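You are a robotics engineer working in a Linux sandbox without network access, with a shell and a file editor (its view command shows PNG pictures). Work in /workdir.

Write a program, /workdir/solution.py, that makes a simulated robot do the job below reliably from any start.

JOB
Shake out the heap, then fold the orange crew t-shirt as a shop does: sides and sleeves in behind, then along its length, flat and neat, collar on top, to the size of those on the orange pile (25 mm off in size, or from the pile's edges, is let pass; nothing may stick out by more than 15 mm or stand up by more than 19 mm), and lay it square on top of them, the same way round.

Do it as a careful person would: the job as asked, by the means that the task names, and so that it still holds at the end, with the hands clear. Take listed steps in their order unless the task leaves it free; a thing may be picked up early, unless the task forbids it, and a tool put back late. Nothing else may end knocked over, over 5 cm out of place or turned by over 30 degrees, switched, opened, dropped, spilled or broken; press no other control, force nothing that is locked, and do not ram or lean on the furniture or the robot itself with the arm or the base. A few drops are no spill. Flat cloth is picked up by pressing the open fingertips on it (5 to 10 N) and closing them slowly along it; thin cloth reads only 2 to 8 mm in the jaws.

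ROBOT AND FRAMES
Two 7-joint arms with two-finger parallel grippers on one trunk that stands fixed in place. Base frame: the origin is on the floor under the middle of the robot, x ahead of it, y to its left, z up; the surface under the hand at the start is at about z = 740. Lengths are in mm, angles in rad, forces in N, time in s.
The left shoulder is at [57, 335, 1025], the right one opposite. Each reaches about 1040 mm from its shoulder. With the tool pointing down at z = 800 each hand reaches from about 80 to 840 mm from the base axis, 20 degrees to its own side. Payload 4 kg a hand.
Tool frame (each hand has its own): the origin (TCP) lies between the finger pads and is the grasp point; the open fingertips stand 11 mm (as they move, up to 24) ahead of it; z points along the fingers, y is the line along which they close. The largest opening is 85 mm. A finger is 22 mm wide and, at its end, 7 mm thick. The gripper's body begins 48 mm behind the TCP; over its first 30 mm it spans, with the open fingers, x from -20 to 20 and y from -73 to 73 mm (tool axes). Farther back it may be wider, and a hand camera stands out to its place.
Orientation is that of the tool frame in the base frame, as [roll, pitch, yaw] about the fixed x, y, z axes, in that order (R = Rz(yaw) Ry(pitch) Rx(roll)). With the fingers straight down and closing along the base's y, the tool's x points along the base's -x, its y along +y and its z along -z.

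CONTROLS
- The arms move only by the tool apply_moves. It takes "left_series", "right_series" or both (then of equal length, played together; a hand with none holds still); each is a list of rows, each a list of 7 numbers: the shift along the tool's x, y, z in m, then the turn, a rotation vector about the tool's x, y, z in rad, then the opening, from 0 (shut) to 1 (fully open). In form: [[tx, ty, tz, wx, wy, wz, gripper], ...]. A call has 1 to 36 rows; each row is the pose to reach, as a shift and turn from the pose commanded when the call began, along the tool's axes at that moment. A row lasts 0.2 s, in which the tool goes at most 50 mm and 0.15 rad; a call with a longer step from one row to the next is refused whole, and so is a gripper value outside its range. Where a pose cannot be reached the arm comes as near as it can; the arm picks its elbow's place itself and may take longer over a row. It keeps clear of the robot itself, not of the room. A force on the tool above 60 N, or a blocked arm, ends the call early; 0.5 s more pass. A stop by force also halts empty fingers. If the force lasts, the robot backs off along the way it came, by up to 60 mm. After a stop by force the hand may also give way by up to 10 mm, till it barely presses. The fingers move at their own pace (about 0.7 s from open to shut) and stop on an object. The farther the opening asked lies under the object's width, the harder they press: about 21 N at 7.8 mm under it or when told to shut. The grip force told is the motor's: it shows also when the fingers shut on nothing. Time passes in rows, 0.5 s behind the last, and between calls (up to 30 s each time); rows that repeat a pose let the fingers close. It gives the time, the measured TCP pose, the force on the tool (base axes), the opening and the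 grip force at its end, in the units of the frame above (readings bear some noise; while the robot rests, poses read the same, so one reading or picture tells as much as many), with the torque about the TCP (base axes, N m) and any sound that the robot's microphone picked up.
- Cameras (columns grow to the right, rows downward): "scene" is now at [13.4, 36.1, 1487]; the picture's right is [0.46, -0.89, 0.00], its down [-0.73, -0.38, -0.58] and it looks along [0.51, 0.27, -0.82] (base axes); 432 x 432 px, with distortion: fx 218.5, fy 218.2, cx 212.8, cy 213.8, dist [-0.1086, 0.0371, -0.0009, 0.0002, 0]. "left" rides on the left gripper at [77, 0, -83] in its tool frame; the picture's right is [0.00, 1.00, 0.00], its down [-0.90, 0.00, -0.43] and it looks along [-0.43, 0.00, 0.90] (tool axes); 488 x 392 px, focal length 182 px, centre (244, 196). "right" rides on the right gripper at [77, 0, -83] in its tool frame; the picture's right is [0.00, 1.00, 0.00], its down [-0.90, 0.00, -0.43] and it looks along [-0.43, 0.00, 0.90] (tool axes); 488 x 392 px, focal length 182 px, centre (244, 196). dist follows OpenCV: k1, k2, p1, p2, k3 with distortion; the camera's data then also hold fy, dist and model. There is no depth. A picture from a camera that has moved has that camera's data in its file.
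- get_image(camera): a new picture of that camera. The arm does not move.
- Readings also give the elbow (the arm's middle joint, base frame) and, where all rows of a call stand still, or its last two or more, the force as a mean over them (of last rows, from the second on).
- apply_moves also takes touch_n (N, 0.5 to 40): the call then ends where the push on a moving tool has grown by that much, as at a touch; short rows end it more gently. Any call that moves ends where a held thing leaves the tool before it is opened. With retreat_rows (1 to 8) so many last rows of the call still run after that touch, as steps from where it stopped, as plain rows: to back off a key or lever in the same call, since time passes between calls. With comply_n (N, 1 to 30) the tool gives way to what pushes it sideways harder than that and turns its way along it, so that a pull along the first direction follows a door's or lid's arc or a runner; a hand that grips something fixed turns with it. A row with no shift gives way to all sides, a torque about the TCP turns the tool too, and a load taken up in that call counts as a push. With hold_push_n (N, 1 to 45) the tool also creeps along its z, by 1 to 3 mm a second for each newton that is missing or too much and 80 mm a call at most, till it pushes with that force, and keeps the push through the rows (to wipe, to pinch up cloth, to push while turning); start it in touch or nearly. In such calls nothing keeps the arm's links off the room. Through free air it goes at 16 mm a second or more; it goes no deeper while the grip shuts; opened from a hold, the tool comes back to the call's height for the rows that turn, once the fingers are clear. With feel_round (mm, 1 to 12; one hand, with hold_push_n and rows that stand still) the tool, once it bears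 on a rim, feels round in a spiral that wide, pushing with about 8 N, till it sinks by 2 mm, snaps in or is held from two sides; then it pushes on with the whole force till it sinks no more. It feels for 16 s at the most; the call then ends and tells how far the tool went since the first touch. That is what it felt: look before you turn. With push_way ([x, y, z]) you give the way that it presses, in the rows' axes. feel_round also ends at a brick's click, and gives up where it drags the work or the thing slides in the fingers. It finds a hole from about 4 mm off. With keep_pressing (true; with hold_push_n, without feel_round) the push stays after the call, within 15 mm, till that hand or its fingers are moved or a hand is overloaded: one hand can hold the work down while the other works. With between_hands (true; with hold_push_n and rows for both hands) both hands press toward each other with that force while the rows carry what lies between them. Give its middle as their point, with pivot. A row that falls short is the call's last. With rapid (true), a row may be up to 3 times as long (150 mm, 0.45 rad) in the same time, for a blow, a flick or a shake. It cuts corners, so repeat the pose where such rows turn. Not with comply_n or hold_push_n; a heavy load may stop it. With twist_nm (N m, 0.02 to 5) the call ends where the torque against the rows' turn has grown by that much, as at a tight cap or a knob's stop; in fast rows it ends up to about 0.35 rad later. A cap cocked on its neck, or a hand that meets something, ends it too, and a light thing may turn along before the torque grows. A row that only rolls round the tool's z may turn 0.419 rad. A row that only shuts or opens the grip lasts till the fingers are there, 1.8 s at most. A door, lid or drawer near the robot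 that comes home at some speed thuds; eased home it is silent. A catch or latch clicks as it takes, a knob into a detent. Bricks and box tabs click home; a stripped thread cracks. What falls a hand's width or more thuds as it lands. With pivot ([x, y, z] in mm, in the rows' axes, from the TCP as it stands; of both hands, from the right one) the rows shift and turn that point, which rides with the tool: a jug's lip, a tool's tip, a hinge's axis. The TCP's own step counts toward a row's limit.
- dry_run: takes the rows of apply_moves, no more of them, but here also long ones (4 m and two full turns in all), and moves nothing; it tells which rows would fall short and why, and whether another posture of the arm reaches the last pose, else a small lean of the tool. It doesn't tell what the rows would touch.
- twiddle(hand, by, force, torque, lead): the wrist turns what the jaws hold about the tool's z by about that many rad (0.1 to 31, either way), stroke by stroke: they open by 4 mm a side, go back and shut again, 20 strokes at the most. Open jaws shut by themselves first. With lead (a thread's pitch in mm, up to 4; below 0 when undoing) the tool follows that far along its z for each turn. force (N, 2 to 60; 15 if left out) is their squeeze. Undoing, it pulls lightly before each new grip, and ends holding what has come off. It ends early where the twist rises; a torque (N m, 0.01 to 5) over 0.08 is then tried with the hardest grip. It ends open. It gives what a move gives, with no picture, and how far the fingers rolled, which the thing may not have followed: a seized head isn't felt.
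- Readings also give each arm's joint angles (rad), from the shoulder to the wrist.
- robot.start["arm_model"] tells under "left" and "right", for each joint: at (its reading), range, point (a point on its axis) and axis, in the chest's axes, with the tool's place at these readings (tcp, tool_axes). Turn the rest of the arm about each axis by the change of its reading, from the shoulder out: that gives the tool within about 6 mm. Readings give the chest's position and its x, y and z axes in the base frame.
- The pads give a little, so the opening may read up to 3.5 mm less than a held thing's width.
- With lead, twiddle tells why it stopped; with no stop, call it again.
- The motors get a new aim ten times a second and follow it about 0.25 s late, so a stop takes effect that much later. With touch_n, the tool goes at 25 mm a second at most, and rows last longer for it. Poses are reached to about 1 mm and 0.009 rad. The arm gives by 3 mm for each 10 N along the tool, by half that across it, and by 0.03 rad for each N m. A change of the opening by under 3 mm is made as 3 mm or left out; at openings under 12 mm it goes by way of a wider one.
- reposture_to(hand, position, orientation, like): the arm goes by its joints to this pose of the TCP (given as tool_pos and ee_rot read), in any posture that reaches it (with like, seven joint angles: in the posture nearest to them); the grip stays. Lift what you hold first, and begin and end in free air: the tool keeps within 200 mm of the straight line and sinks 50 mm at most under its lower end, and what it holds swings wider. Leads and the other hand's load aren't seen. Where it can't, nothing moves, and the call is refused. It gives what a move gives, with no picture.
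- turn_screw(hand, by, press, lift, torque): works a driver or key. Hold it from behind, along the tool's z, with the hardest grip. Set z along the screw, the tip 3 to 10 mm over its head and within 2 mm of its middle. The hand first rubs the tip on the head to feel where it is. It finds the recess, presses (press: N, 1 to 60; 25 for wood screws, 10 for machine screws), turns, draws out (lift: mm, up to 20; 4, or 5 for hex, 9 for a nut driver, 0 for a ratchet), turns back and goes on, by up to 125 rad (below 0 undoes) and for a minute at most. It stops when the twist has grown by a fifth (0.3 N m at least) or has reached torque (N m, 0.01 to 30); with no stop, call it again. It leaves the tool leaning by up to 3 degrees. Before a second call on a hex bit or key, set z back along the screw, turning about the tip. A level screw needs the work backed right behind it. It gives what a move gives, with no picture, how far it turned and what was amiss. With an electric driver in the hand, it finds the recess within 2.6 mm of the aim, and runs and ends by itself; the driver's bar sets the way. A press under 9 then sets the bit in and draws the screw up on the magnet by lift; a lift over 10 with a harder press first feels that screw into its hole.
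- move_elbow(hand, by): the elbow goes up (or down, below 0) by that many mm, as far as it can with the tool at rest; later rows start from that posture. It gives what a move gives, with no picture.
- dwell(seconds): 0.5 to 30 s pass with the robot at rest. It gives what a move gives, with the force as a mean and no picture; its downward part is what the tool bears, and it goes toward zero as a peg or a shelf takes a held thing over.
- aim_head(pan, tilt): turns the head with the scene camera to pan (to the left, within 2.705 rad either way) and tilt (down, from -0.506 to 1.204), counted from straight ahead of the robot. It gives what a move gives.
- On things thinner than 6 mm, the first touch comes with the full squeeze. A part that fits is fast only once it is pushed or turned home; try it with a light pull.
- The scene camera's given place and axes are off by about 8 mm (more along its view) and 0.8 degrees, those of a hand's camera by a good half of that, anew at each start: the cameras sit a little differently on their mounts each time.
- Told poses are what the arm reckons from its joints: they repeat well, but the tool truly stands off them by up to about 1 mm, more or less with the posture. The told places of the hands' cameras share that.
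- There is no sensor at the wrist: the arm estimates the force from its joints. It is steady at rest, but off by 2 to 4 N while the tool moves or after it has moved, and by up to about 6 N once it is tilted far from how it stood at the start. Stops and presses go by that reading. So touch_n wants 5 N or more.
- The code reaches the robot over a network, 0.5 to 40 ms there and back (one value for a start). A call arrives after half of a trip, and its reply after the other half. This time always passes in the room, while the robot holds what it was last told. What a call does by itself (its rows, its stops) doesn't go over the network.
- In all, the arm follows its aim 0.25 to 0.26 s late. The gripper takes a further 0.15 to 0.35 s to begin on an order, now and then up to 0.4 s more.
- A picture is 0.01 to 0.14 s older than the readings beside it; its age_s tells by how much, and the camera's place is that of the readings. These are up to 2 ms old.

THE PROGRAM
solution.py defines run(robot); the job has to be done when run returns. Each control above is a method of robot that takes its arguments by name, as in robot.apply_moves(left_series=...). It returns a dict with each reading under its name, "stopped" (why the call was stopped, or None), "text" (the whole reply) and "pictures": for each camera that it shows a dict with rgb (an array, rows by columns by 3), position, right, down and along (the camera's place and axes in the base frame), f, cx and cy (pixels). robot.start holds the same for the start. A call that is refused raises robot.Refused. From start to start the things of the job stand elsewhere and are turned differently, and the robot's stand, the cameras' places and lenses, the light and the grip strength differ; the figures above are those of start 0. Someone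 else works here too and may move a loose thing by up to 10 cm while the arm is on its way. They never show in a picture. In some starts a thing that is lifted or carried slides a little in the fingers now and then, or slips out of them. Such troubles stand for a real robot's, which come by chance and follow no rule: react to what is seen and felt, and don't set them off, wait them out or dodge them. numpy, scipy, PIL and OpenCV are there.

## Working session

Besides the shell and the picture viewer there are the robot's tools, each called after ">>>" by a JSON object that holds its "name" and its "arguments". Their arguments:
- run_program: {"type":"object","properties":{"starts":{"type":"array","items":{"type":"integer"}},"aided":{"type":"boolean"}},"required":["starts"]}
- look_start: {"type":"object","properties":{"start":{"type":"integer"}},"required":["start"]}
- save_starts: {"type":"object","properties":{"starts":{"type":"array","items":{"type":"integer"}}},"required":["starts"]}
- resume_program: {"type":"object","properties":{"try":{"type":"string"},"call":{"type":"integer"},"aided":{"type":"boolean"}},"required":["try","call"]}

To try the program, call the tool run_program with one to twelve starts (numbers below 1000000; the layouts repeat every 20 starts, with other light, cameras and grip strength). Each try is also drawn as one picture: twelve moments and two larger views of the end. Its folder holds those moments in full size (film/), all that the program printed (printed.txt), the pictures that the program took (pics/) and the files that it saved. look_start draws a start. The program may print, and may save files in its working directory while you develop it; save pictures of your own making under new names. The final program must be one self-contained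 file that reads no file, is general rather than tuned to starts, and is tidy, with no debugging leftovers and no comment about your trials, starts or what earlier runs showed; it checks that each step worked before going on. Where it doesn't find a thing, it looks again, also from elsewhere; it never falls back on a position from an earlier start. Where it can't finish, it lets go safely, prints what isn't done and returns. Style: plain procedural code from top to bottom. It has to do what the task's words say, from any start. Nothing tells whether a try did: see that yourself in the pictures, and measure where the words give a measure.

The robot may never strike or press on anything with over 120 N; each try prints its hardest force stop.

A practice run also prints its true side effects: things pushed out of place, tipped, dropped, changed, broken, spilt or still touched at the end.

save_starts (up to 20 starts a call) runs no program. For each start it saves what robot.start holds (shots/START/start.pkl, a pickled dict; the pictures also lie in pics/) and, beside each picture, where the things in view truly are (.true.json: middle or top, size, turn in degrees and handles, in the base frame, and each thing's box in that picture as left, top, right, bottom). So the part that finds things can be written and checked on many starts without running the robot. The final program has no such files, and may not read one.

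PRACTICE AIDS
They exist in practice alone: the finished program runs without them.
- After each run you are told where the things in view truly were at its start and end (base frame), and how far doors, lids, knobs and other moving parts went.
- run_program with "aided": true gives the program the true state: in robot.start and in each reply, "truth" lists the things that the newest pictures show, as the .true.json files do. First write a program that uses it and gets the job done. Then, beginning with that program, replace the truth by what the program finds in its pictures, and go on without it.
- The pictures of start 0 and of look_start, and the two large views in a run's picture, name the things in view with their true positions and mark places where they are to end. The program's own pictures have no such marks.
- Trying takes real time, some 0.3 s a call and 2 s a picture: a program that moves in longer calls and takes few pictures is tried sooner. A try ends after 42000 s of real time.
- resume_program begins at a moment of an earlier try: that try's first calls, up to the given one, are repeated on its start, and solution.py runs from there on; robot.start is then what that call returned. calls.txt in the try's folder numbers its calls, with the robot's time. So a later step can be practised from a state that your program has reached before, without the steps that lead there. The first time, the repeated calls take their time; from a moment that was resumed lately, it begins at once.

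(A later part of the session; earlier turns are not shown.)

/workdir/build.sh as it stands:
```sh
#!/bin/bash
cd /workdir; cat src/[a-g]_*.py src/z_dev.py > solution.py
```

```bash
cd /workdir; cat src/f_fold.py src/g_run.py src/z_dev.py
```

```text
# ---------------------------------------------------------------- folding

GRIP = 108.0  # how far to either side of its middle the folded packet is held


def arch(first, target, start, end, height):
    """Poses along an arch on which a flap hangs without pulling, turning from one orientation to another."""
    (tilt, yaw), (last_tilt, last_yaw) = tilt_and_yaw(start), tilt_and_yaw(end)
    return [tips_on(first + share * (target - first), TABLE + height + 0.42 * distance(target, first) * np.sin(np.pi * share),
                    rotation(tilt + share * (last_tilt - tilt)) @ pointing(yaw + share * wrapped(last_yaw - yaw)))
            for share in np.linspace(0.125, 1, 8)]


def swing_over(arches):
    """Carry what the hands hold along an arch for each, slowing down at the end."""
    legs = [dict(zip(arches, poses)) for poses in zip(*arches.values())]
    carry(list(arches), *legs[:-1], {**legs[-1], "speed": 200.0}, {}, speed=450.0)


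def fold_over(anchor, ends, outward, grips, slack, ending, layers):
    """Carry what the hands hold over a line of an anchored frame till the crease lies on it, and let go.

    grips are the places where the held cloth would lie flat, slack is what the bend takes up on the way
    of each hand, and ending gives the last orientation of a hand that has to turn with the cloth.
    """
    start, out = {hand: state[hand]["axes"] for hand in HANDS}, turned(outward, anchor["angle"])
    line = placed(follow(anchor, snap("scene")), ends)
    targets = {hand: mirrored(grips[hand], line) + slack[hand] * out for hand in HANDS}
    way_back, first = {hand: [] for hand in HANDS}, 0
    for _ in range(4):
        arches = {hand: arch(grips[hand], targets[hand], start[hand], ending.get(hand, table_axes(hand, targets[hand], None, 0.55)),
                             LAYER * layers + 12) for hand in HANDS}
        swing_over({hand: way_back[hand] + arches[hand][first:] for hand in HANDS})
        picture = snap("scene")
        frame = follow(anchor, picture)
        line = placed(frame, ends)
        crease = edge_near(picture, line, out, TABLE + layers + 2)
        if crease is None:
            break
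        shifts = {hand: mirrored(mirrored(targets[hand], crease), line) - targets[hand] for hand in HANDS}
        short = [-shifts[hand] @ out for hand in HANDS]
        log("short", short)  # DEV
        if max(short) < 13 and min(short) > -16:
            break
        targets = {hand: targets[hand] + shifts[hand] * min(1, 80 / distance(shifts[hand], 0)) for hand in HANDS}
        first = 3 if min(short) < -16 else 6
        way_back = {hand: arches[hand][-2:first - 2:-1] for hand in HANDS}
    move(shifted(HANDS, -7 * UP), speed=150.0)
    let_go(HANDS, -38 * out, 24.0)
    return frame


def held_places():
    return {hand: fingertips(hand)[:2] for hand in HANDS}


def open_flap(shirt, fit):
    """Turn the folded corner of the hem out, so that the shirt lies open; the left hand keeps it.

    The corner is found by the hem's stitching and the shadow of the side's edge.
    """
    stitch = 208 + faint_line(shirt["picture"], fit, np.array([208, 430]), np.array([0, -150]), [1, 0], 33, [(-7, 0.5), (0, -1), (7, 0.5)])
    edge = 480 + faint_line(shirt["picture"], fit, np.array([180, 480]), np.array([-110, 0]), [0, 1], 48, [(-4, 1), (3, -1)])
    log("flap", stitch, edge)  # DEV
    spot, target = placed(fit, [stitch - 3, edge - VARIANT["flapv"]]), placed(fit, [-182, 30])
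    pinch({"left": spot}, {"left": table_axes("left", spot, 1.5)}, placed(fit, [0, 247]), 31.0, layers=5, force=4.0, thickness=(1.0, 3.85))
    swing_over({"left": arch(spot, target, state["left"]["axes"], table_axes("left", target), 36)})
    anchor = anchored(fit, shirt, [1, 0.55], 262)
    if follow(anchor, snap("scene"))["in place"] < 0.35 and not MOCK:
        raise Setback("the shirt did not open flat")
    return anchor


def strip_width(up):
    """How wide the shirt is folded: a little narrower toward the hem, which is to lie hidden."""
    return state["pile"]["size"][1] + np.interp(up, [0, 600], [-18, 3])


def fold_right_side(frame):
    """Fold the side whose sleeve and corner the hands hold onto the back."""
    move(shifted(["right"], 15 * UP))
    grips = {"left": placed(frame, [-212, 20]), "right": placed(frame, [-VARIANT["sleeve"], 542])}
    return fold_over(frame, [[-strip_width(up) / 2, up] for up in (20, 560)], [-1, 0], grips, {"left": 22, "right": 30},
                     {"right": pointing(0.9, 0.65)}, 5)


def fold_left_side(shirt, fit):
    """Fold the other side onto the back, so that the strip is as wide as the pile."""
    other = edge_line(unplaced(fit, shirt["outline"]), -1, (40, 580))
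    ends = [[np.polyval(other, up) + strip_width(up), up] for up in (20, 560)]
    points = {"right": best_spot(shirt, fit, "right", [1, 0.5], 16), "left": best_spot(shirt, fit, "left", [1, -1], 16)}
    log("side", points, ends, np.polyval(other, [20, 560]))  # DEV
    if points["left"][0] - ends[0][0] < 45 or points["right"][0] - ends[1][0] < 90:
        raise Setback("a side does not lie out for folding")
    spots = {hand: placed(fit, points[hand]) for hand in HANDS}
    pinch(spots, {hand: table_axes(hand, spots[hand], None, lean) for hand, lean in zip(HANDS, (0.58, 0.86))}, placed(fit, [0, 300]), 38.0)
    return fold_over(anchored(fit, shirt, [-1, 0], -60), ends, [1, 0], held_places(), {"left": 22, "right": 48},
                     {"right": pointing(VARIANT["turn"], 0.35, 1.1)}, 6)


def strip_in(shirt, fit):
    """The pattern's frame, set square on the folded shirt, and the outline in it."""
    local = unplaced(fit, shirt["outline"])
    low, high = local[:, 1].min(), local[:, 1].max()
    sides = np.array([edge_line(local, side, (low + 40, high - 80)) for side in (-1, 1)])
    log("strip", [[np.polyval(line, v) for v in (low, high)] for line in sides], low, high)  # DEV
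    middle = sides.mean(0)
    frame = {"origin": placed(fit, [middle[1], 0]), "angle": fit["angle"] - middle[0]}
    return frame, unplaced(frame, shirt["outline"])


def fold_length(shirt, fit):
    """Fold the hem up over the back, so that the packet is as long as those on the pile."""
    frame, local = strip_in(shirt, fit)
    crease, bearing = local[:, 1].max() - state["pile"]["size"][0] - 3, frame["angle"] - np.pi / 2
    spots = {}
    for hand in HANDS:
        up = edge_at(local, 90 * SIDE[hand], -1) + 17
        spots[hand] = placed(frame, [np.polyval(edge_line(local, SIDE[hand], (up + 15, up + 90)), up) - 14 * SIDE[hand], up])
    pinch(spots, {hand: table_axes(hand, spots[hand]) for hand in HANDS}, placed(frame, [0, 130]), 44.0, layers=3, tilt=0.1)
    ending = {hand: pointing(bearing - SIDE[hand] * VARIANT["hemturn"], 0.42, bearing - SIDE[hand] * 1.45) for hand in HANDS}
    return fold_over(anchored(frame, shirt, [0, 1], crease + 90), [[-125, crease], [125, crease]], [0, -1], held_places(),
                     {"left": 60, "right": 60}, ending, 12)


def holding(middle, z, bearing, yaws, stagger=np.zeros(3)):
    """Both hands at the packet's grips, to either side of a point and across a bearing, the left one staggered."""
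    poses = {}
    for hand in HANDS:
        tips = at_height(middle + SIDE[hand] * GRIP * heading(bearing + np.pi / 2), z) + SIDE[hand] * stagger
        axes = rotation(at_height(-0.15 * SIDE[hand] * heading(bearing), 0)) @ in_air(hand, tips, bearing + yaws[hand])["axes"]
        poses[hand] = {"at": tips - tips_ahead(5) * axes[:, 2], "axes": axes}
    return poses


def skew_of_packet(middle, z, bearing):
    """By how much the hanging packet's middle line runs off to the left, for each mm down."""
    outline = hanging_in(snap("scene"), at_height(middle, z), heading(bearing + np.pi / 2))["outline"]
    sides = [edge_line(outline, side, (outline[:, 1].min() + 60, z - 70)) for side in (-1, 1)]
    log("hangs", [[np.polyval(line, z - down) for down in (0, 350)] for line in sides], z - outline[:, 1].min())  # DEV
    return np.clip(-np.mean(sides, axis=0)[0], -0.12, 0.12)


def lift_onto_pile(frame):
    """Lift the packet by its fold, and lay it on the pile with its front up and its collar away."""
    find_pile(state["pile"]["origin"])
    packet, pile = shirt_in([picture_from_above(placed(frame, [0, 490]))], TABLE + 12), state["pile"]
    frame, local = strip_in(packet, frame)
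    crease = [edge_at(local, SIDE[hand] * (GRIP - 10), -1) for hand in HANDS]
    length = local[:, 1].max() - np.mean(crease)
    log("packet", crease, length)  # DEV
    spots = {hand: placed(frame, [SIDE[hand] * GRIP, up + 18]) for hand, up in zip(HANDS, crease)}
    start, bearing = np.mean(list(spots.values()), axis=0), frame["angle"] - np.pi / 2
    pinch(spots, {hand: table_axes(hand, spots[hand], bearing - SIDE[hand] * 1.45, 0.2) for hand in HANDS}, packet["middle"],
          64.0, layers=3, tilt=0.16, thickness=(5.0, JAWS))
    yaws = {hand: angle_of(state[hand]["axes"][:, 0]) - bearing for hand in HANDS}
    clear, way = pile["top"] + length + 20, -(length - 15) * heading(bearing)
    rising = [holding(start + 0.7 * (1 - np.cos(phase)) * way, TABLE + 25 + (length - 15) * np.sin(phase), bearing, yaws)
              for phase in (0.4, 0.8, 1.2, 1.57)]
    shown = np.array([560.0, 60.0])
    carry(HANDS, *rising, holding(start + 0.5 * way, clear, bearing, yaws), holding(shown, clear, 0.04, yaws), {"rows": 2}, speed=350.0)
    skew = skew_of_packet(shown, clear, 0.04) * VARIANT["skew"]
    far, near = length / 2 + VARIANT["beyond"], -length / 2 + 34
    course = [(far, length + 20, 0.0), (far, length - 10, 0.0), (far - 40, length - 40, 0.1), (far - 120, length - 115, 0.4),
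              (near + 120, 135, 0.9), (near + 40, 60, 1.3), (near, 22, 1.5)]
    legs = [holding(placed(pile, [along, 0]), pile["top"] + height, pile["angle"], yaws,
                    skew * GRIP * at_height(np.sin(slope) * heading(pile["angle"]), -np.cos(slope))) for along, height, slope in course]
    carry(HANDS, legs[0], {"rows": 2}, speed=350.0)
    peek("over pile")  # DEV
    carry(HANDS, *legs[1:], {}, speed=250.0)
    peek("on pile")  # DEV
    let_go(HANDS, -48 * heading(pile["angle"]), 30.0)


# ---------------------------------------------------------------- the job

def check_time():
    if state["reply"]["clock"] > TIME_LIMIT:
        raise TimeoutError


def find_pile(spot):
    """Look for the pile near a spot, till it is seen from straight above."""
    for _ in range(4):
        found = patches(orange_at([picture_from_above(spot)], at_height(GRID, TABLE + 32)), GRID, 40000)
        if not found:
            spot = spot + [-90, 0]
            continue
        pile = rectangle_of(min(found, key=lambda patch: patch["middle"][1])["outline"])
        spot, last = pile["origin"], spot
        if distance(spot, last) < 25:
            break
    state["pile"] = {**pile, "top": TABLE + 39}
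    log("pile", state["pile"])  # DEV


def free_hands(keep_one=False):
    """Set down what the hands hold, and open them. A single hand that holds the shirt up may keep it."""
    if keep_one and holds("right"):
        return let_go(["left"])
    held = [hand for hand in HANDS if holds(hand) and state[hand]["at"][2] > TABLE + 120]
    try:
        if len(held) == 2:
            span = min(hands_apart(), 500)
            move(abreast(np.array([450.0, 330.0]), 1100, span, 0.0), abreast(np.array([700.0, 330.0]), TABLE + 110, span, 0.0))
        elif held:
            hand, other = held[0], OTHER[held[0]]
            move(shifted([other], 60 * UP), {other: in_air(other, at_height(DRAWING[hand][2], 1080)), hand: in_air(hand, [480, 280, 1300])},
                 {hand: in_air(hand, [620, 280, TABLE + 130])})
    except Setback:
        pass
    let_go(HANDS)


def begin(robot):
    state.update(robot=robot, reply=robot.start, tries=0, head={}, yaws={"left": 0.0, "right": 0.0})
    for hand in HANDS:
        state[hand] = {**measured(hand), "open": JAWS}
    unwound = {hand: azimuth(hand, state[hand]["at"]) - SIDE[hand] * robot.start[hand + "_joint angles"][6] / 2 for hand in HANDS}
    move({hand: {"at": state[hand]["at"] + 60 * UP, "axes": pointing(unwound[hand])} for hand in HANDS},
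         {"left": camera_over("left", (560, 480), 1250), "right": camera_over("right", (590, -250), 1230, 0.0, 0.15)}, speed=650.0)
    note(robot.aim_head(pan=0.3, tilt=0.6))
    find_pile(np.array([620.0, -250.0]))


def fold_and_lay(frame):
    frame = fold_right_side(frame)
    state["folding"] = True  # DEV
    shirt = look()
    fit = settle(frame, *resample(shirt["outline"], 4))
    log_fit(fit, shirt)  # DEV
    frame = fold_left_side(shirt, fit)
    lift_onto_pile(fold_length(look(), frame))
    finale()  # DEV


def run(robot):
    begin(robot)
    setbacks = 0
    while True:
        try:
            if setbacks:
                check_time()
                free_hands(keep_one=setbacks % 3 > 0)
            fold_and_lay(open_flap(*shake_out()))
            return
        except Setback as setback:
            log("SETBACK", setback)  # DEV
            setbacks += 1
            if setbacks > 12 or state.get('folding'):
                return
        except TimeoutError:
            print("out of time")
            return


import os, re, time
START = int(re.findall(r"\d+", os.getcwd())[-1])
TIME_LIMIT = float(os.environ.get("TL", 90))
MOCK = "/local/" in os.getcwd()
K = int(os.environ.get("VAR", START)) % 12
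VARIANT = dict(flapv=(17, 24)[K // 6], sleeve=(305, 330)[K % 2], turn=(-0.2, -0.8)[K // 2 % 2], hemturn=(1.6, 2.3)[(K + K // 4) % 2],
               skew=1.0, beyond=(10, 30)[K // 3 % 2])
T0 = time.time()
LOG = open("log.txt", "w", buffering=1)


def brief(x):
    if isinstance(x, dict):
        return "{" + " ".join("%s=%s" % (k, brief(v)) for k, v in x.items()) + "}"
    if isinstance(x, (np.ndarray, list, tuple)):
        return "[" + ",".join(brief(v) for v in x) + "]"
    return ("%.0f" if abs(x) > 8 else "%.2f") % x if isinstance(x, (float, np.floating)) else str(x)


def log(*a):
    print("%.1f" % state["reply"]["clock"], *[brief(x) for x in a], file=LOG)


def trace(rows, r):
    import inspect
    who = [f.function for f in inspect.stack()[2:7] if f.function not in ("move", "carry", "<module>")][:2]
    log("  .", "<".join(who), len(next(iter(rows.values()))), *["| %s %s F%s w%.1f lag%.0f q%s" % (h[0], brief(r[h + "_tool_pos"]), np.round(r[h + "_wrist_force"]).astype(int).tolist(), r[h + "_gripper_width"], lag(h, rows[h][-1]), np.round(r[h + "_joint angles"], 1).tolist()) for h in rows], r["stopped"] or "", "t%d" % (time.time() - T0))
    state.setdefault("tape", []).append({h: [(p["at"].tolist(), p["axes"].tolist(), p["open"]) for p in v] for h, v in rows.items()})
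    if "/local/" in os.getcwd():
        import json
        json.dump(state["tape"], open("tape.json", "w"))


def trace_truth(camera, r):
    if camera == "scene":
        import json
        state.setdefault("arms", []).append({k: np.asarray(v).tolist() for k, v in state["reply"].items() if k.endswith(("_elbow", "_tool_pos", "_ee_rot"))})
        json.dump(state["arms"], open("arms.json", "w"))
    t = r.get("truth") or []
    t = t["things"] if isinstance(t, dict) else t
    log("  pic", camera, *[{k: v for k, v in th.items() if k not in ("name", "box")} for th in t if camera != "right" or state.get("all") if th["name"].startswith("orange") or state.get("all")])


def log_fit(fit, shirt):
    log("FIT", dict(score=fit["score"], origin=fit["origin"], angle=wrapped(fit["angle"]), ink=fit["ink"], face=fit.get("face"), area=shirt["area"] / 1000, neck=share_met(fit, (-85, 85), (600, 700)),
                    sh=[share_met(fit, (s * 85, s * 200), (600, 700)) for s in (-1, 1)], sl=[share_met(fit, (s * 200, s * 400), (380, 700)) for s in (-1, 1)],
                    side=[share_met(fit, (s * 235, s * 260), (30, 370)) for s in (-1, 1)], hem=[share_met(fit, (s * 150, s * 250), (0, 100)) for s in (-1, 1)]))


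def peek(tag, both=False):
    log(tag)
    snap("scene")


def profile(tag):
    log(tag)
    state["all"] = tag == "end"
    snap("scene")


def finale():
    pile = state["pile"]
    spot = pile["origin"] - [30, 0]
    state["all"] = True
    for again in (0, 1):
        move({"left": camera_over("left", pile["origin"] + [-60, 400], 1000, -1.3, 0.75), "right": camera_over("right", spot + [0, 60], 1230, 0.0, 0.15)}, {}, speed=650.0)
        snap("left"), snap("right")
        move({"right": camera_over("right", spot - [0, 60], 1230, 0.0, 0.15)}, {"rows": 2}, speed=650.0)
        snap("right")
        if again or K % 2:
            break
        legs = []
        for across in (80, 0, -80):
            at = placed(pile, [60, across])
            axes = table_axes("right", at)
            high, low = ({"right": {**tips_on(at, pile["top"] + z, axes, 40), "open": 40}} for z in (65, 15))
            legs += [high, {**low, "speed": 130}, {}, high]
        move(*legs[:1], {}, speed=650.0)
        move(*legs[1:], speed=400.0)


def from_flat(robot):
    begin(robot)
    fit = {"origin": np.array([930.0, 250.0]), "angle": np.pi / 2 + 0.07, "score": 0, "ink": 0}
    shirt = look()
    fit = settle(fit, *resample(shirt["outline"], 4))
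    spots = {"left": placed(fit, [-222, 20]), "right": placed(fit, [-330, 520])}
    pinch(spots, {"left": table_axes("left", spots["left"]), "right": table_axes("right", spots["right"], -0.68)}, placed(fit, [0, 300]), 40.0)
    fold_and_lay(anchored(fit, shirt, [1, 0.55], 262))
```

```bash
cd /workdir; ls local/f_3/pics/*.png | tail -12; grep -v "^[0-9.]*   \." local/f_3/log.txt | tail -30 | cut -c1-220
```

```text
local/f_3/pics/038_left.png
local/f_3/pics/039_right.png
local/f_3/pics/043_scene.png
local/f_3/pics/045_scene.png
local/f_3/pics/049_right.png
local/f_3/pics/051_right.png
local/f_3/pics/061_scene.png
local/f_3/pics/063_scene.png
local/f_3/pics/065_scene.png
local/f_3/pics/068_left.png
local/f_3/pics/069_right.png
local/f_3/pics/071_right.png
34.7   pic scene {centre=[602,217,748] top_z=784 own_corners=[[890,414,779],[906,234,746],[444,220,758],[369,121,754]] neck=[280,206,741]}
34.7 follow [0.07,1.86,1.00] 60 80 135
34.7 edge 32 0.23 0.96 [6.25,3.57]
34.7 short [12,8]
38.7   pic left {centre=[603,216,748] top_z=782 own_corners=[[906,366,775],[907,233,746],[446,185,768],[370,122,754]] neck=[281,205,741]}
38.7   pic right
38.7 strip [[-131,-174],[136,108]] -3.12 668
38.7 pinch {left=[893,366] right=[892,130]} 44
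43.2   pic scene {centre=[606,214,749] top_z=790 own_corners=[[903,365,776],[907,181,759],[448,183,768],[375,125,751]] neck=[282,205,741]}
43.2 follow [-0.00,6.12,0.23] 80 101 101
46.5   pic scene {centre=[464,188,755] top_z=803 own_corners=[[333,272,780],[374,36,759],[434,178,754],[370,120,758]] neck=[282,204,741]}
46.5 follow [0.13,3.09,0.14] 43 60 101
46.5 edge 39 0.04 0.94 [3.06,-1.14]
46.5 short [-1.78,6.06]
51.2   pic right
51.2 pile {origin=[604,-313] angle=-0.00 size=[346,271] top=779}
53.9   pic right
53.9 strip [[-188,-185],[184,186]] 299 657
53.9 packet [303,300] 355
53.9 pinch {left=[586,319] right=[620,105]} 64
60.7 pinch {left=[580,313] right=[613,109]} 78
67.7   pic scene {centre=[539,73,1065] top_z=1203 own_corners=[[485,170,1015],[463,-44,989],[502,137,989],[509,-10,933]] neck=[508,128,897]}
67.7 hangs [[-206,-120],[277,135]] 374
70.0 over pile
70.0   pic scene {centre=[799,-306,1064] top_z=1187 own_corners=[[731,-201,1014],[716,-429,969],[785,-266,1000],[777,-363,945]] neck=[808,-256,912]}
73.5 on pile
73.5   pic scene {centre=[488,-294,795] top_z=854 own_corners=[[496,-197,780],[495,-444,780],[538,-237,785],[593,-355,780]] neck=[607,-238,780]}
76.7   pic left {centre=[439,-294,780] top_z=829 own_corners=[[492,-196,782],[467,-439,793],[517,-226,785],[555,-356,782]] neck=[556,-231,790]} {centre=[614,-313,769] yaw=-90 size=[286,372,20]}
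76.7   pic right {centre=[439,-294,780] top_z=829 own_corners=[[492,-196,782],[467,-439,793],[517,-226,785],[555,-356,782]] neck=[556,-231,790]} {centre=[614,-313,769] yaw=-90 size=[286,372,20]}
77.8   pic right {centre=[438,-294,780] top_z=830 own_corners=[[493,-197,782],[465,-441,788],[517,-227,785],[552,-359,782]] neck=[553,-231,788]} {centre=[614,-313,769] yaw=-90 size=[286,372,20]}
```

View /workdir/local/f_3/film.png

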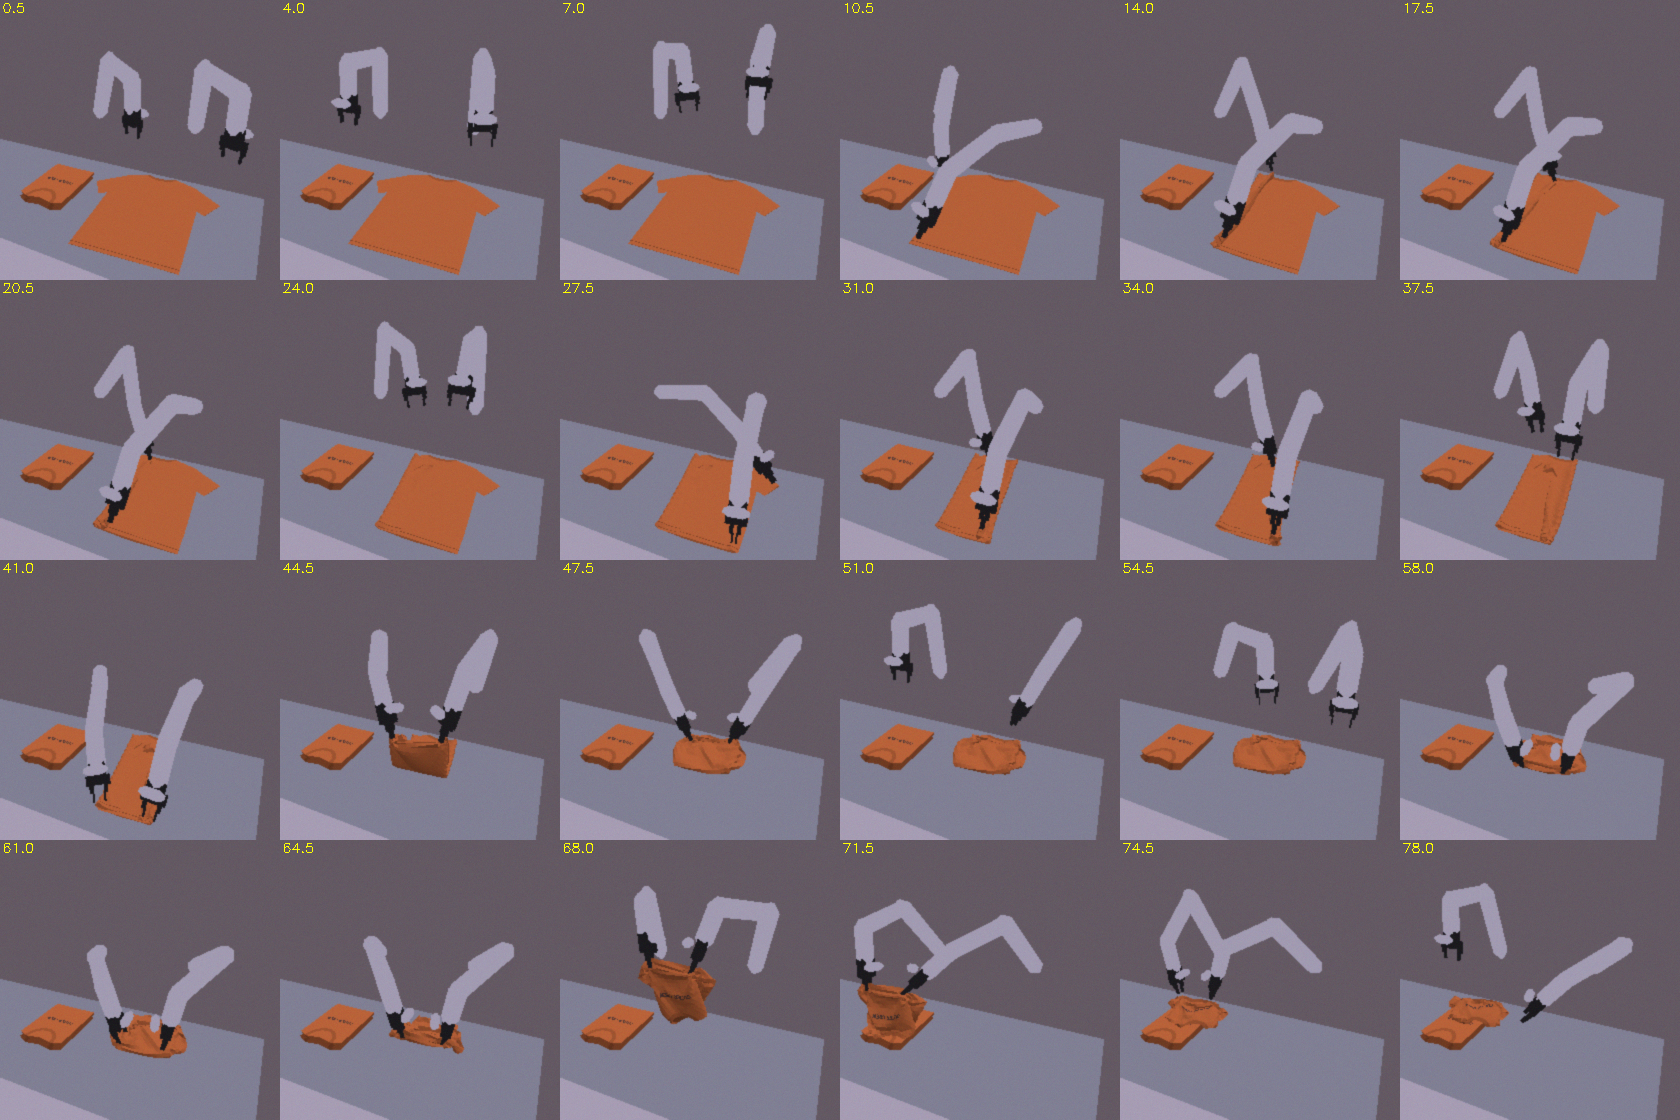

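```bash
cd /workdir; ./build.sh; (time TL=40 timeout 550 python3 sim/mock.py solution.py 1 aided=1) 2>&1 | tail -8; grep -v "^[0-9.]*   \." local/m_1/log.txt | grep -v " pic " | tail -30 | cut -c1-200; mkdir -p old/b013; cp src/*.py old/b013/
```

```text
real	1m46.809s
user	1m46.107s
sys	0m0.382s
5.8 pile {origin=[659,-254] angle=0.23 size=[351,271] top=779}
7.1 FIT {score=467 origin=[992,133] angle=1.36 ink=0.00 face=None area=71 neck=0.83 sh=[0.66,0.50] sl=[0.00,0.00] side=[0.00,0.00] hem=[0.00,0.00]}
8.2 pinch {right=[352,104]} 50
15.7 hang right 740
18.6 trail 208 700
20.3 pinch {left=[665,180]} 50
28.5 span 640 720 653
30.4 depth 386
32.7 lay
39.8 head [-0.10,-0.20,-0.81,-0.53,0.55,-0.61] 176 0.55
39.8 FIT {score=729 origin=[900,274] angle=1.68 ink=0.00 face=None area=195 neck=0.70 sh=[0.24,0.76] sl=[0.20,0.24] side=[0.00,0.71] hem=[0.00,0.14]}
39.8 faint 7.55 6.17
39.8 faint 0.43 2.23
39.8 flap 187 446
39.8 pinch {left=[453,410]} 31
47.6 follow [0.00,0.00,0.00] 0.00 39 139
48.3 follow [0.00,0.00,0.00] 0.00 39 139
50.8 follow [0.00,0.00,0.00] 0.00 36 139
50.8 edge 20 0.04 0.70 [6.62,-2.15]
50.8 short [13,-4.02]
52.5 follow [0.00,0.00,0.00] 0.00 36 139
52.5 edge 17 0.04 0.68 [4.75,-22]
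52.5 short [9,-44]
55.4 follow [0.00,0.00,0.00] 0.00 44 139
55.4 edge 14 0.04 0.35 [6.74,58]
59.4 FIT {score=729 origin=[909,258] angle=1.67 ink=0.00 face=None area=93 neck=0.00 sh=[0.00,0.00] sl=[0.00,0.00] side=[0.00,0.00] hem=[0.00,0.00]}
59.4 SETBACK the shirt has lost its shape
```

>>> {"name": "run_program", "arguments": {"starts": [148,149,150,151,152,153,154,155,156,157,158,159], "aided": true}}

```text
start 148: the program ran to its end; ended at 171 s after 106 calls; force stops 0; side effects: none; picture: runs/013_start148/film.png
truly, at the start (base frame, mm): orange crew t-shirt middle [446.0, 253.0, 784.0], its own corners (two of the hem, then the upper outer ends) [[353.0, 245.0, 743.0], [457.0, 271.0, 742.0], [366.0, 128.0, 752.0], [378.0, 312.0, 741.0]], the middle of its top edge [556.0, 221.0, 744.0], 12% lying open
truly, at the end (base frame, mm): orange crew t-shirt middle [656.0, -210.0, 791.0], its own corners (two of the hem, then the upper outer ends) [[769.0, -71.0, 787.0], [783.0, -308.0, 787.0], [742.0, -184.0, 797.0], [730.0, -231.0, 789.0]], the middle of its top edge [841.0, -208.0, 781.0], 32% lying open; folded crew t-shirt middle [684.0, -198.0, 769.0], turned -79.0 degrees; folded crew t-shirt middle [698.0, -184.0, 749.0], turned -82.0 degrees

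start 149: the program ran to its end; ended at 161 s after 105 calls; force stops 0; side effects: none; picture: runs/013_start149/film.png
truly, at the start (base frame, mm): orange crew t-shirt middle [463.0, 207.0, 784.0], its own corners (two of the hem, then the upper outer ends) [[557.0, 215.0, 743.0], [453.0, 189.0, 742.0], [544.0, 333.0, 752.0], [532.0, 148.0, 741.0]], the middle of its top edge [354.0, 239.0, 744.0], 12% lying open
truly, at the end (base frame, mm): orange crew t-shirt middle [618.0, -315.0, 791.0], its own corners (two of the hem, then the upper outer ends) [[758.0, -192.0, 795.0], [705.0, -422.0, 786.0], [758.0, -333.0, 783.0], [677.0, -317.0, 784.0]], the middle of its top edge [800.0, -251.0, 779.0], 32% lying open; folded crew t-shirt middle [619.0, -314.0, 769.0], turned -88.0 degrees; folded crew t-shirt middle [635.0, -308.0, 749.0], turned -90.0 degrees; downspout adapter middle [540.0, -535.0, 761.0], turned -90.0 degrees; fine screen middle [665.0, -558.0, 784.0], turned -90.0 degrees; weir plate middle [665.0, -600.0, 784.0], turned -90.0 degrees; leaf basket middle [535.0, -625.0, 776.0], turned 90.0 degrees

start 150: the simulator could not run this start; take another

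start 151: the program ran to its end; ended at 121 s after 77 calls; force stops 0; side effects: shirt is still touched; picture: runs/013_start151/film.png
truly, at the start (base frame, mm): orange crew t-shirt middle [463.0, 207.0, 784.0], its own corners (two of the hem, then the upper outer ends) [[557.0, 215.0, 743.0], [453.0, 189.0, 742.0], [544.0, 333.0, 752.0], [532.0, 148.0, 741.0]], the middle of its top edge [354.0, 239.0, 744.0], 12% lying open
truly, at the end (base frame, mm): orange crew t-shirt middle [438.0, 204.0, 757.0], its own corners (two of the hem, then the upper outer ends) [[282.0, 279.0, 769.0], [356.0, 76.0, 753.0], [330.0, 180.0, 765.0], [421.0, 235.0, 771.0]], the middle of its top edge [261.0, 208.0, 742.0], 29% lying open; folded crew t-shirt middle [624.0, -319.0, 769.0], turned -92.0 degrees; folded crew t-shirt middle [641.0, -317.0, 749.0], turned -94.0 degrees

start 152: the program ran to its end; ended at 115 s after 74 calls; force stops 0; side effects: shirt is still touched; picture: runs/013_start152/film.png
truly, at the start (base frame, mm): orange crew t-shirt middle [463.0, 208.0, 784.0], its own corners (two of the hem, then the upper outer ends) [[557.0, 215.0, 743.0], [453.0, 189.0, 742.0], [544.0, 333.0, 752.0], [532.0, 148.0, 741.0]], the middle of its top edge [354.0, 239.0, 744.0], 12% lying open
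truly, at the end (base frame, mm): orange crew t-shirt middle [450.0, 201.0, 757.0], its own corners (two of the hem, then the upper outer ends) [[344.0, 246.0, 766.0], [422.0, 85.0, 762.0], [355.0, 186.0, 776.0], [422.0, 193.0, 776.0]], the middle of its top edge [263.0, 203.0, 742.0], 30% lying open; folded crew t-shirt middle [746.0, -200.0, 769.0], turned -100.0 degrees; folded crew t-shirt middle [762.0, -199.0, 749.0], turned -102.0 degrees

start 153: the program ran to its end; ended at 93 s after 57 calls; force stops 0; side effects: none; picture: runs/013_start153/film.png
truly, at the start (base frame, mm): orange crew t-shirt middle [463.0, 208.0, 784.0], its own corners (two of the hem, then the upper outer ends) [[557.0, 215.0, 743.0], [453.0, 189.0, 742.0], [544.0, 333.0, 752.0], [532.0, 148.0, 741.0]], the middle of its top edge [354.0, 239.0, 744.0], 12% lying open
truly, at the end (base frame, mm): orange crew t-shirt middle [524.0, 274.0, 746.0], its own corners (two of the hem, then the upper outer ends) [[885.0, 494.0, 755.0], [811.0, 190.0, 746.0], [370.0, 137.0, 770.0], [344.0, 561.0, 742.0]], the middle of its top edge [259.0, 202.0, 742.0], 72% lying open

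start 154: the program ran to its end; ended at 119 s after 80 calls; force stops 0; side effects: shirt is still touched; picture: runs/013_start154/film.png
truly, at the start (base frame, mm): orange crew t-shirt middle [463.0, 208.0, 784.0], its own corners (two of the hem, then the upper outer ends) [[557.0, 215.0, 743.0], [453.0, 189.0, 742.0], [544.0, 333.0, 752.0], [532.0, 148.0, 741.0]], the middle of its top edge [354.0, 239.0, 744.0], 12% lying open; folded crew t-shirt middle [570.0, -187.0, 769.0], turned -100.0 degrees; folded crew t-shirt middle [586.0, -186.0, 749.0], turned -102.0 degrees
truly, at the end (base frame, mm): orange crew t-shirt middle [425.0, 195.0, 756.0], its own corners (two of the hem, then the upper outer ends) [[277.0, 225.0, 787.0], [344.0, 64.0, 757.0], [356.0, 152.0, 772.0], [417.0, 160.0, 772.0]], the middle of its top edge [251.0, 202.0, 742.0], 30% lying open; folded crew t-shirt middle [570.0, -187.0, 769.0], turned -100.0 degrees; folded crew t-shirt middle [586.0, -186.0, 749.0], turned -102.0 degrees

start 155: the program ran to its end; ended at 152 s after 99 calls; force stops 0; side effects: none; picture: runs/013_start155/film.png
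truly, at the start (base frame, mm): orange crew t-shirt middle [447.0, 253.0, 784.0], its own corners (two of the hem, then the upper outer ends) [[353.0, 245.0, 743.0], [457.0, 271.0, 742.0], [366.0, 128.0, 752.0], [378.0, 312.0, 741.0]], the middle of its top edge [556.0, 221.0, 744.0], 12% lying open; folded crew t-shirt middle [530.0, -202.0, 769.0], turned -91.0 degrees; folded crew t-shirt middle [547.0, -200.0, 749.0], turned -94.0 degrees
truly, at the end (base frame, mm): orange crew t-shirt middle [524.0, -207.0, 793.0], its own corners (two of the hem, then the upper outer ends) [[612.0, -80.0, 787.0], [587.0, -384.0, 756.0], [594.0, -233.0, 780.0], [642.0, -170.0, 787.0]], the middle of its top edge [723.0, -254.0, 767.0], 34% lying open; folded crew t-shirt middle [530.0, -202.0, 769.0], turned -91.0 degrees; folded crew t-shirt middle [546.0, -200.0, 749.0], turned -94.0 degrees

start 156: the program ran to its end; ended at 158 s after 96 calls; force stops 0; side effects: none; picture: runs/013_start156/film.png
truly, at the start (base frame, mm): orange crew t-shirt middle [447.0, 253.0, 784.0], its own corners (two of the hem, then the upper outer ends) [[353.0, 245.0, 743.0], [457.0, 271.0, 742.0], [366.0, 128.0, 752.0], [378.0, 312.0, 741.0]], the middle of its top edge [556.0, 221.0, 744.0], 12% lying open; folded crew t-shirt middle [555.0, -248.0, 769.0], turned -102.0 degrees; folded crew t-shirt middle [570.0, -244.0, 749.0], turned -105.0 degrees
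truly, at the end (base frame, mm): orange crew t-shirt middle [546.0, -238.0, 791.0], its own corners (two of the hem, then the upper outer ends) [[695.0, -132.0, 772.0], [573.0, -424.0, 767.0], [637.0, -239.0, 800.0], [625.0, -252.0, 784.0]], the middle of its top edge [731.0, -297.0, 781.0], 34% lying open; folded crew t-shirt middle [555.0, -248.0, 769.0], turned -102.0 degrees; folded crew t-shirt middle [570.0, -244.0, 749.0], turned -105.0 degrees; downspout adapter middle [540.0, -535.0, 761.0], turned -90.0 degrees

start 157: the program ran to its end; ended at 117 s after 70 calls; force stops 0; side effects: shirt is still touched; picture: runs/013_start157/film.png
truly, at the start (base frame, mm): orange crew t-shirt middle [447.0, 253.0, 784.0], its own corners (two of the hem, then the upper outer ends) [[353.0, 245.0, 743.0], [457.0, 271.0, 742.0], [366.0, 128.0, 752.0], [378.0, 312.0, 741.0]], the middle of its top edge [556.0, 221.0, 744.0], 12% lying open
truly, at the end (base frame, mm): orange crew t-shirt middle [494.0, 261.0, 751.0], its own corners (two of the hem, then the upper outer ends) [[829.0, 521.0, 742.0], [421.0, 428.0, 746.0], [370.0, -44.0, 807.0], [375.0, 534.0, 741.0]], the middle of its top edge [291.0, 171.0, 742.0], 49% lying open; folded crew t-shirt middle [576.0, -252.0, 769.0], turned -78.0 degrees; folded crew t-shirt middle [589.0, -239.0, 749.0], turned -81.0 degrees
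out of time

start 158: the program ran to its end; ended at 156 s after 104 calls; force stops 0; side effects: none; picture: runs/013_start158/film.png
truly, at the start (base frame, mm): orange crew t-shirt middle [447.0, 253.0, 784.0], its own corners (two of the hem, then the upper outer ends) [[353.0, 245.0, 743.0], [457.0, 271.0, 742.0], [366.0, 128.0, 752.0], [378.0, 312.0, 741.0]], the middle of its top edge [556.0, 221.0, 744.0], 12% lying open; folded crew t-shirt middle [549.0, -217.0, 769.0], turned -83.0 degrees
truly, at the end (base frame, mm): orange crew t-shirt middle [546.0, -213.0, 789.0], its own corners (two of the hem, then the upper outer ends) [[616.0, -71.0, 780.0], [609.0, -363.0, 748.0], [652.0, -162.0, 799.0], [638.0, -186.0, 785.0]], the middle of its top edge [741.0, -191.0, 768.0], 34% lying open; folded crew t-shirt middle [548.0, -217.0, 769.0], turned -83.0 degrees; folded crew t-shirt middle [563.0, -205.0, 749.0], turned -86.0 degrees

start 159: the program ran to its end; ended at 155 s after 96 calls; force stops 0; side effects: none; picture: runs/013_start159/film.png
truly, at the start (base frame, mm): orange crew t-shirt middle [447.0, 253.0, 784.0], its own corners (two of the hem, then the upper outer ends) [[353.0, 245.0, 743.0], [457.0, 271.0, 742.0], [366.0, 128.0, 752.0], [378.0, 312.0, 741.0]], the middle of its top edge [556.0, 221.0, 744.0], 12% lying open
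truly, at the end (base frame, mm): orange crew t-shirt middle [592.0, -235.0, 788.0], its own corners (two of the hem, then the upper outer ends) [[653.0, -42.0, 772.0], [682.0, -404.0, 754.0], [684.0, -246.0, 781.0], [713.0, -139.0, 790.0]], the middle of its top edge [797.0, -299.0, 763.0], 36% lying open; folded crew t-shirt middle [599.0, -222.0, 769.0], turned -85.0 degrees; folded crew t-shirt middle [614.0, -212.0, 749.0], turned -88.0 degrees
```

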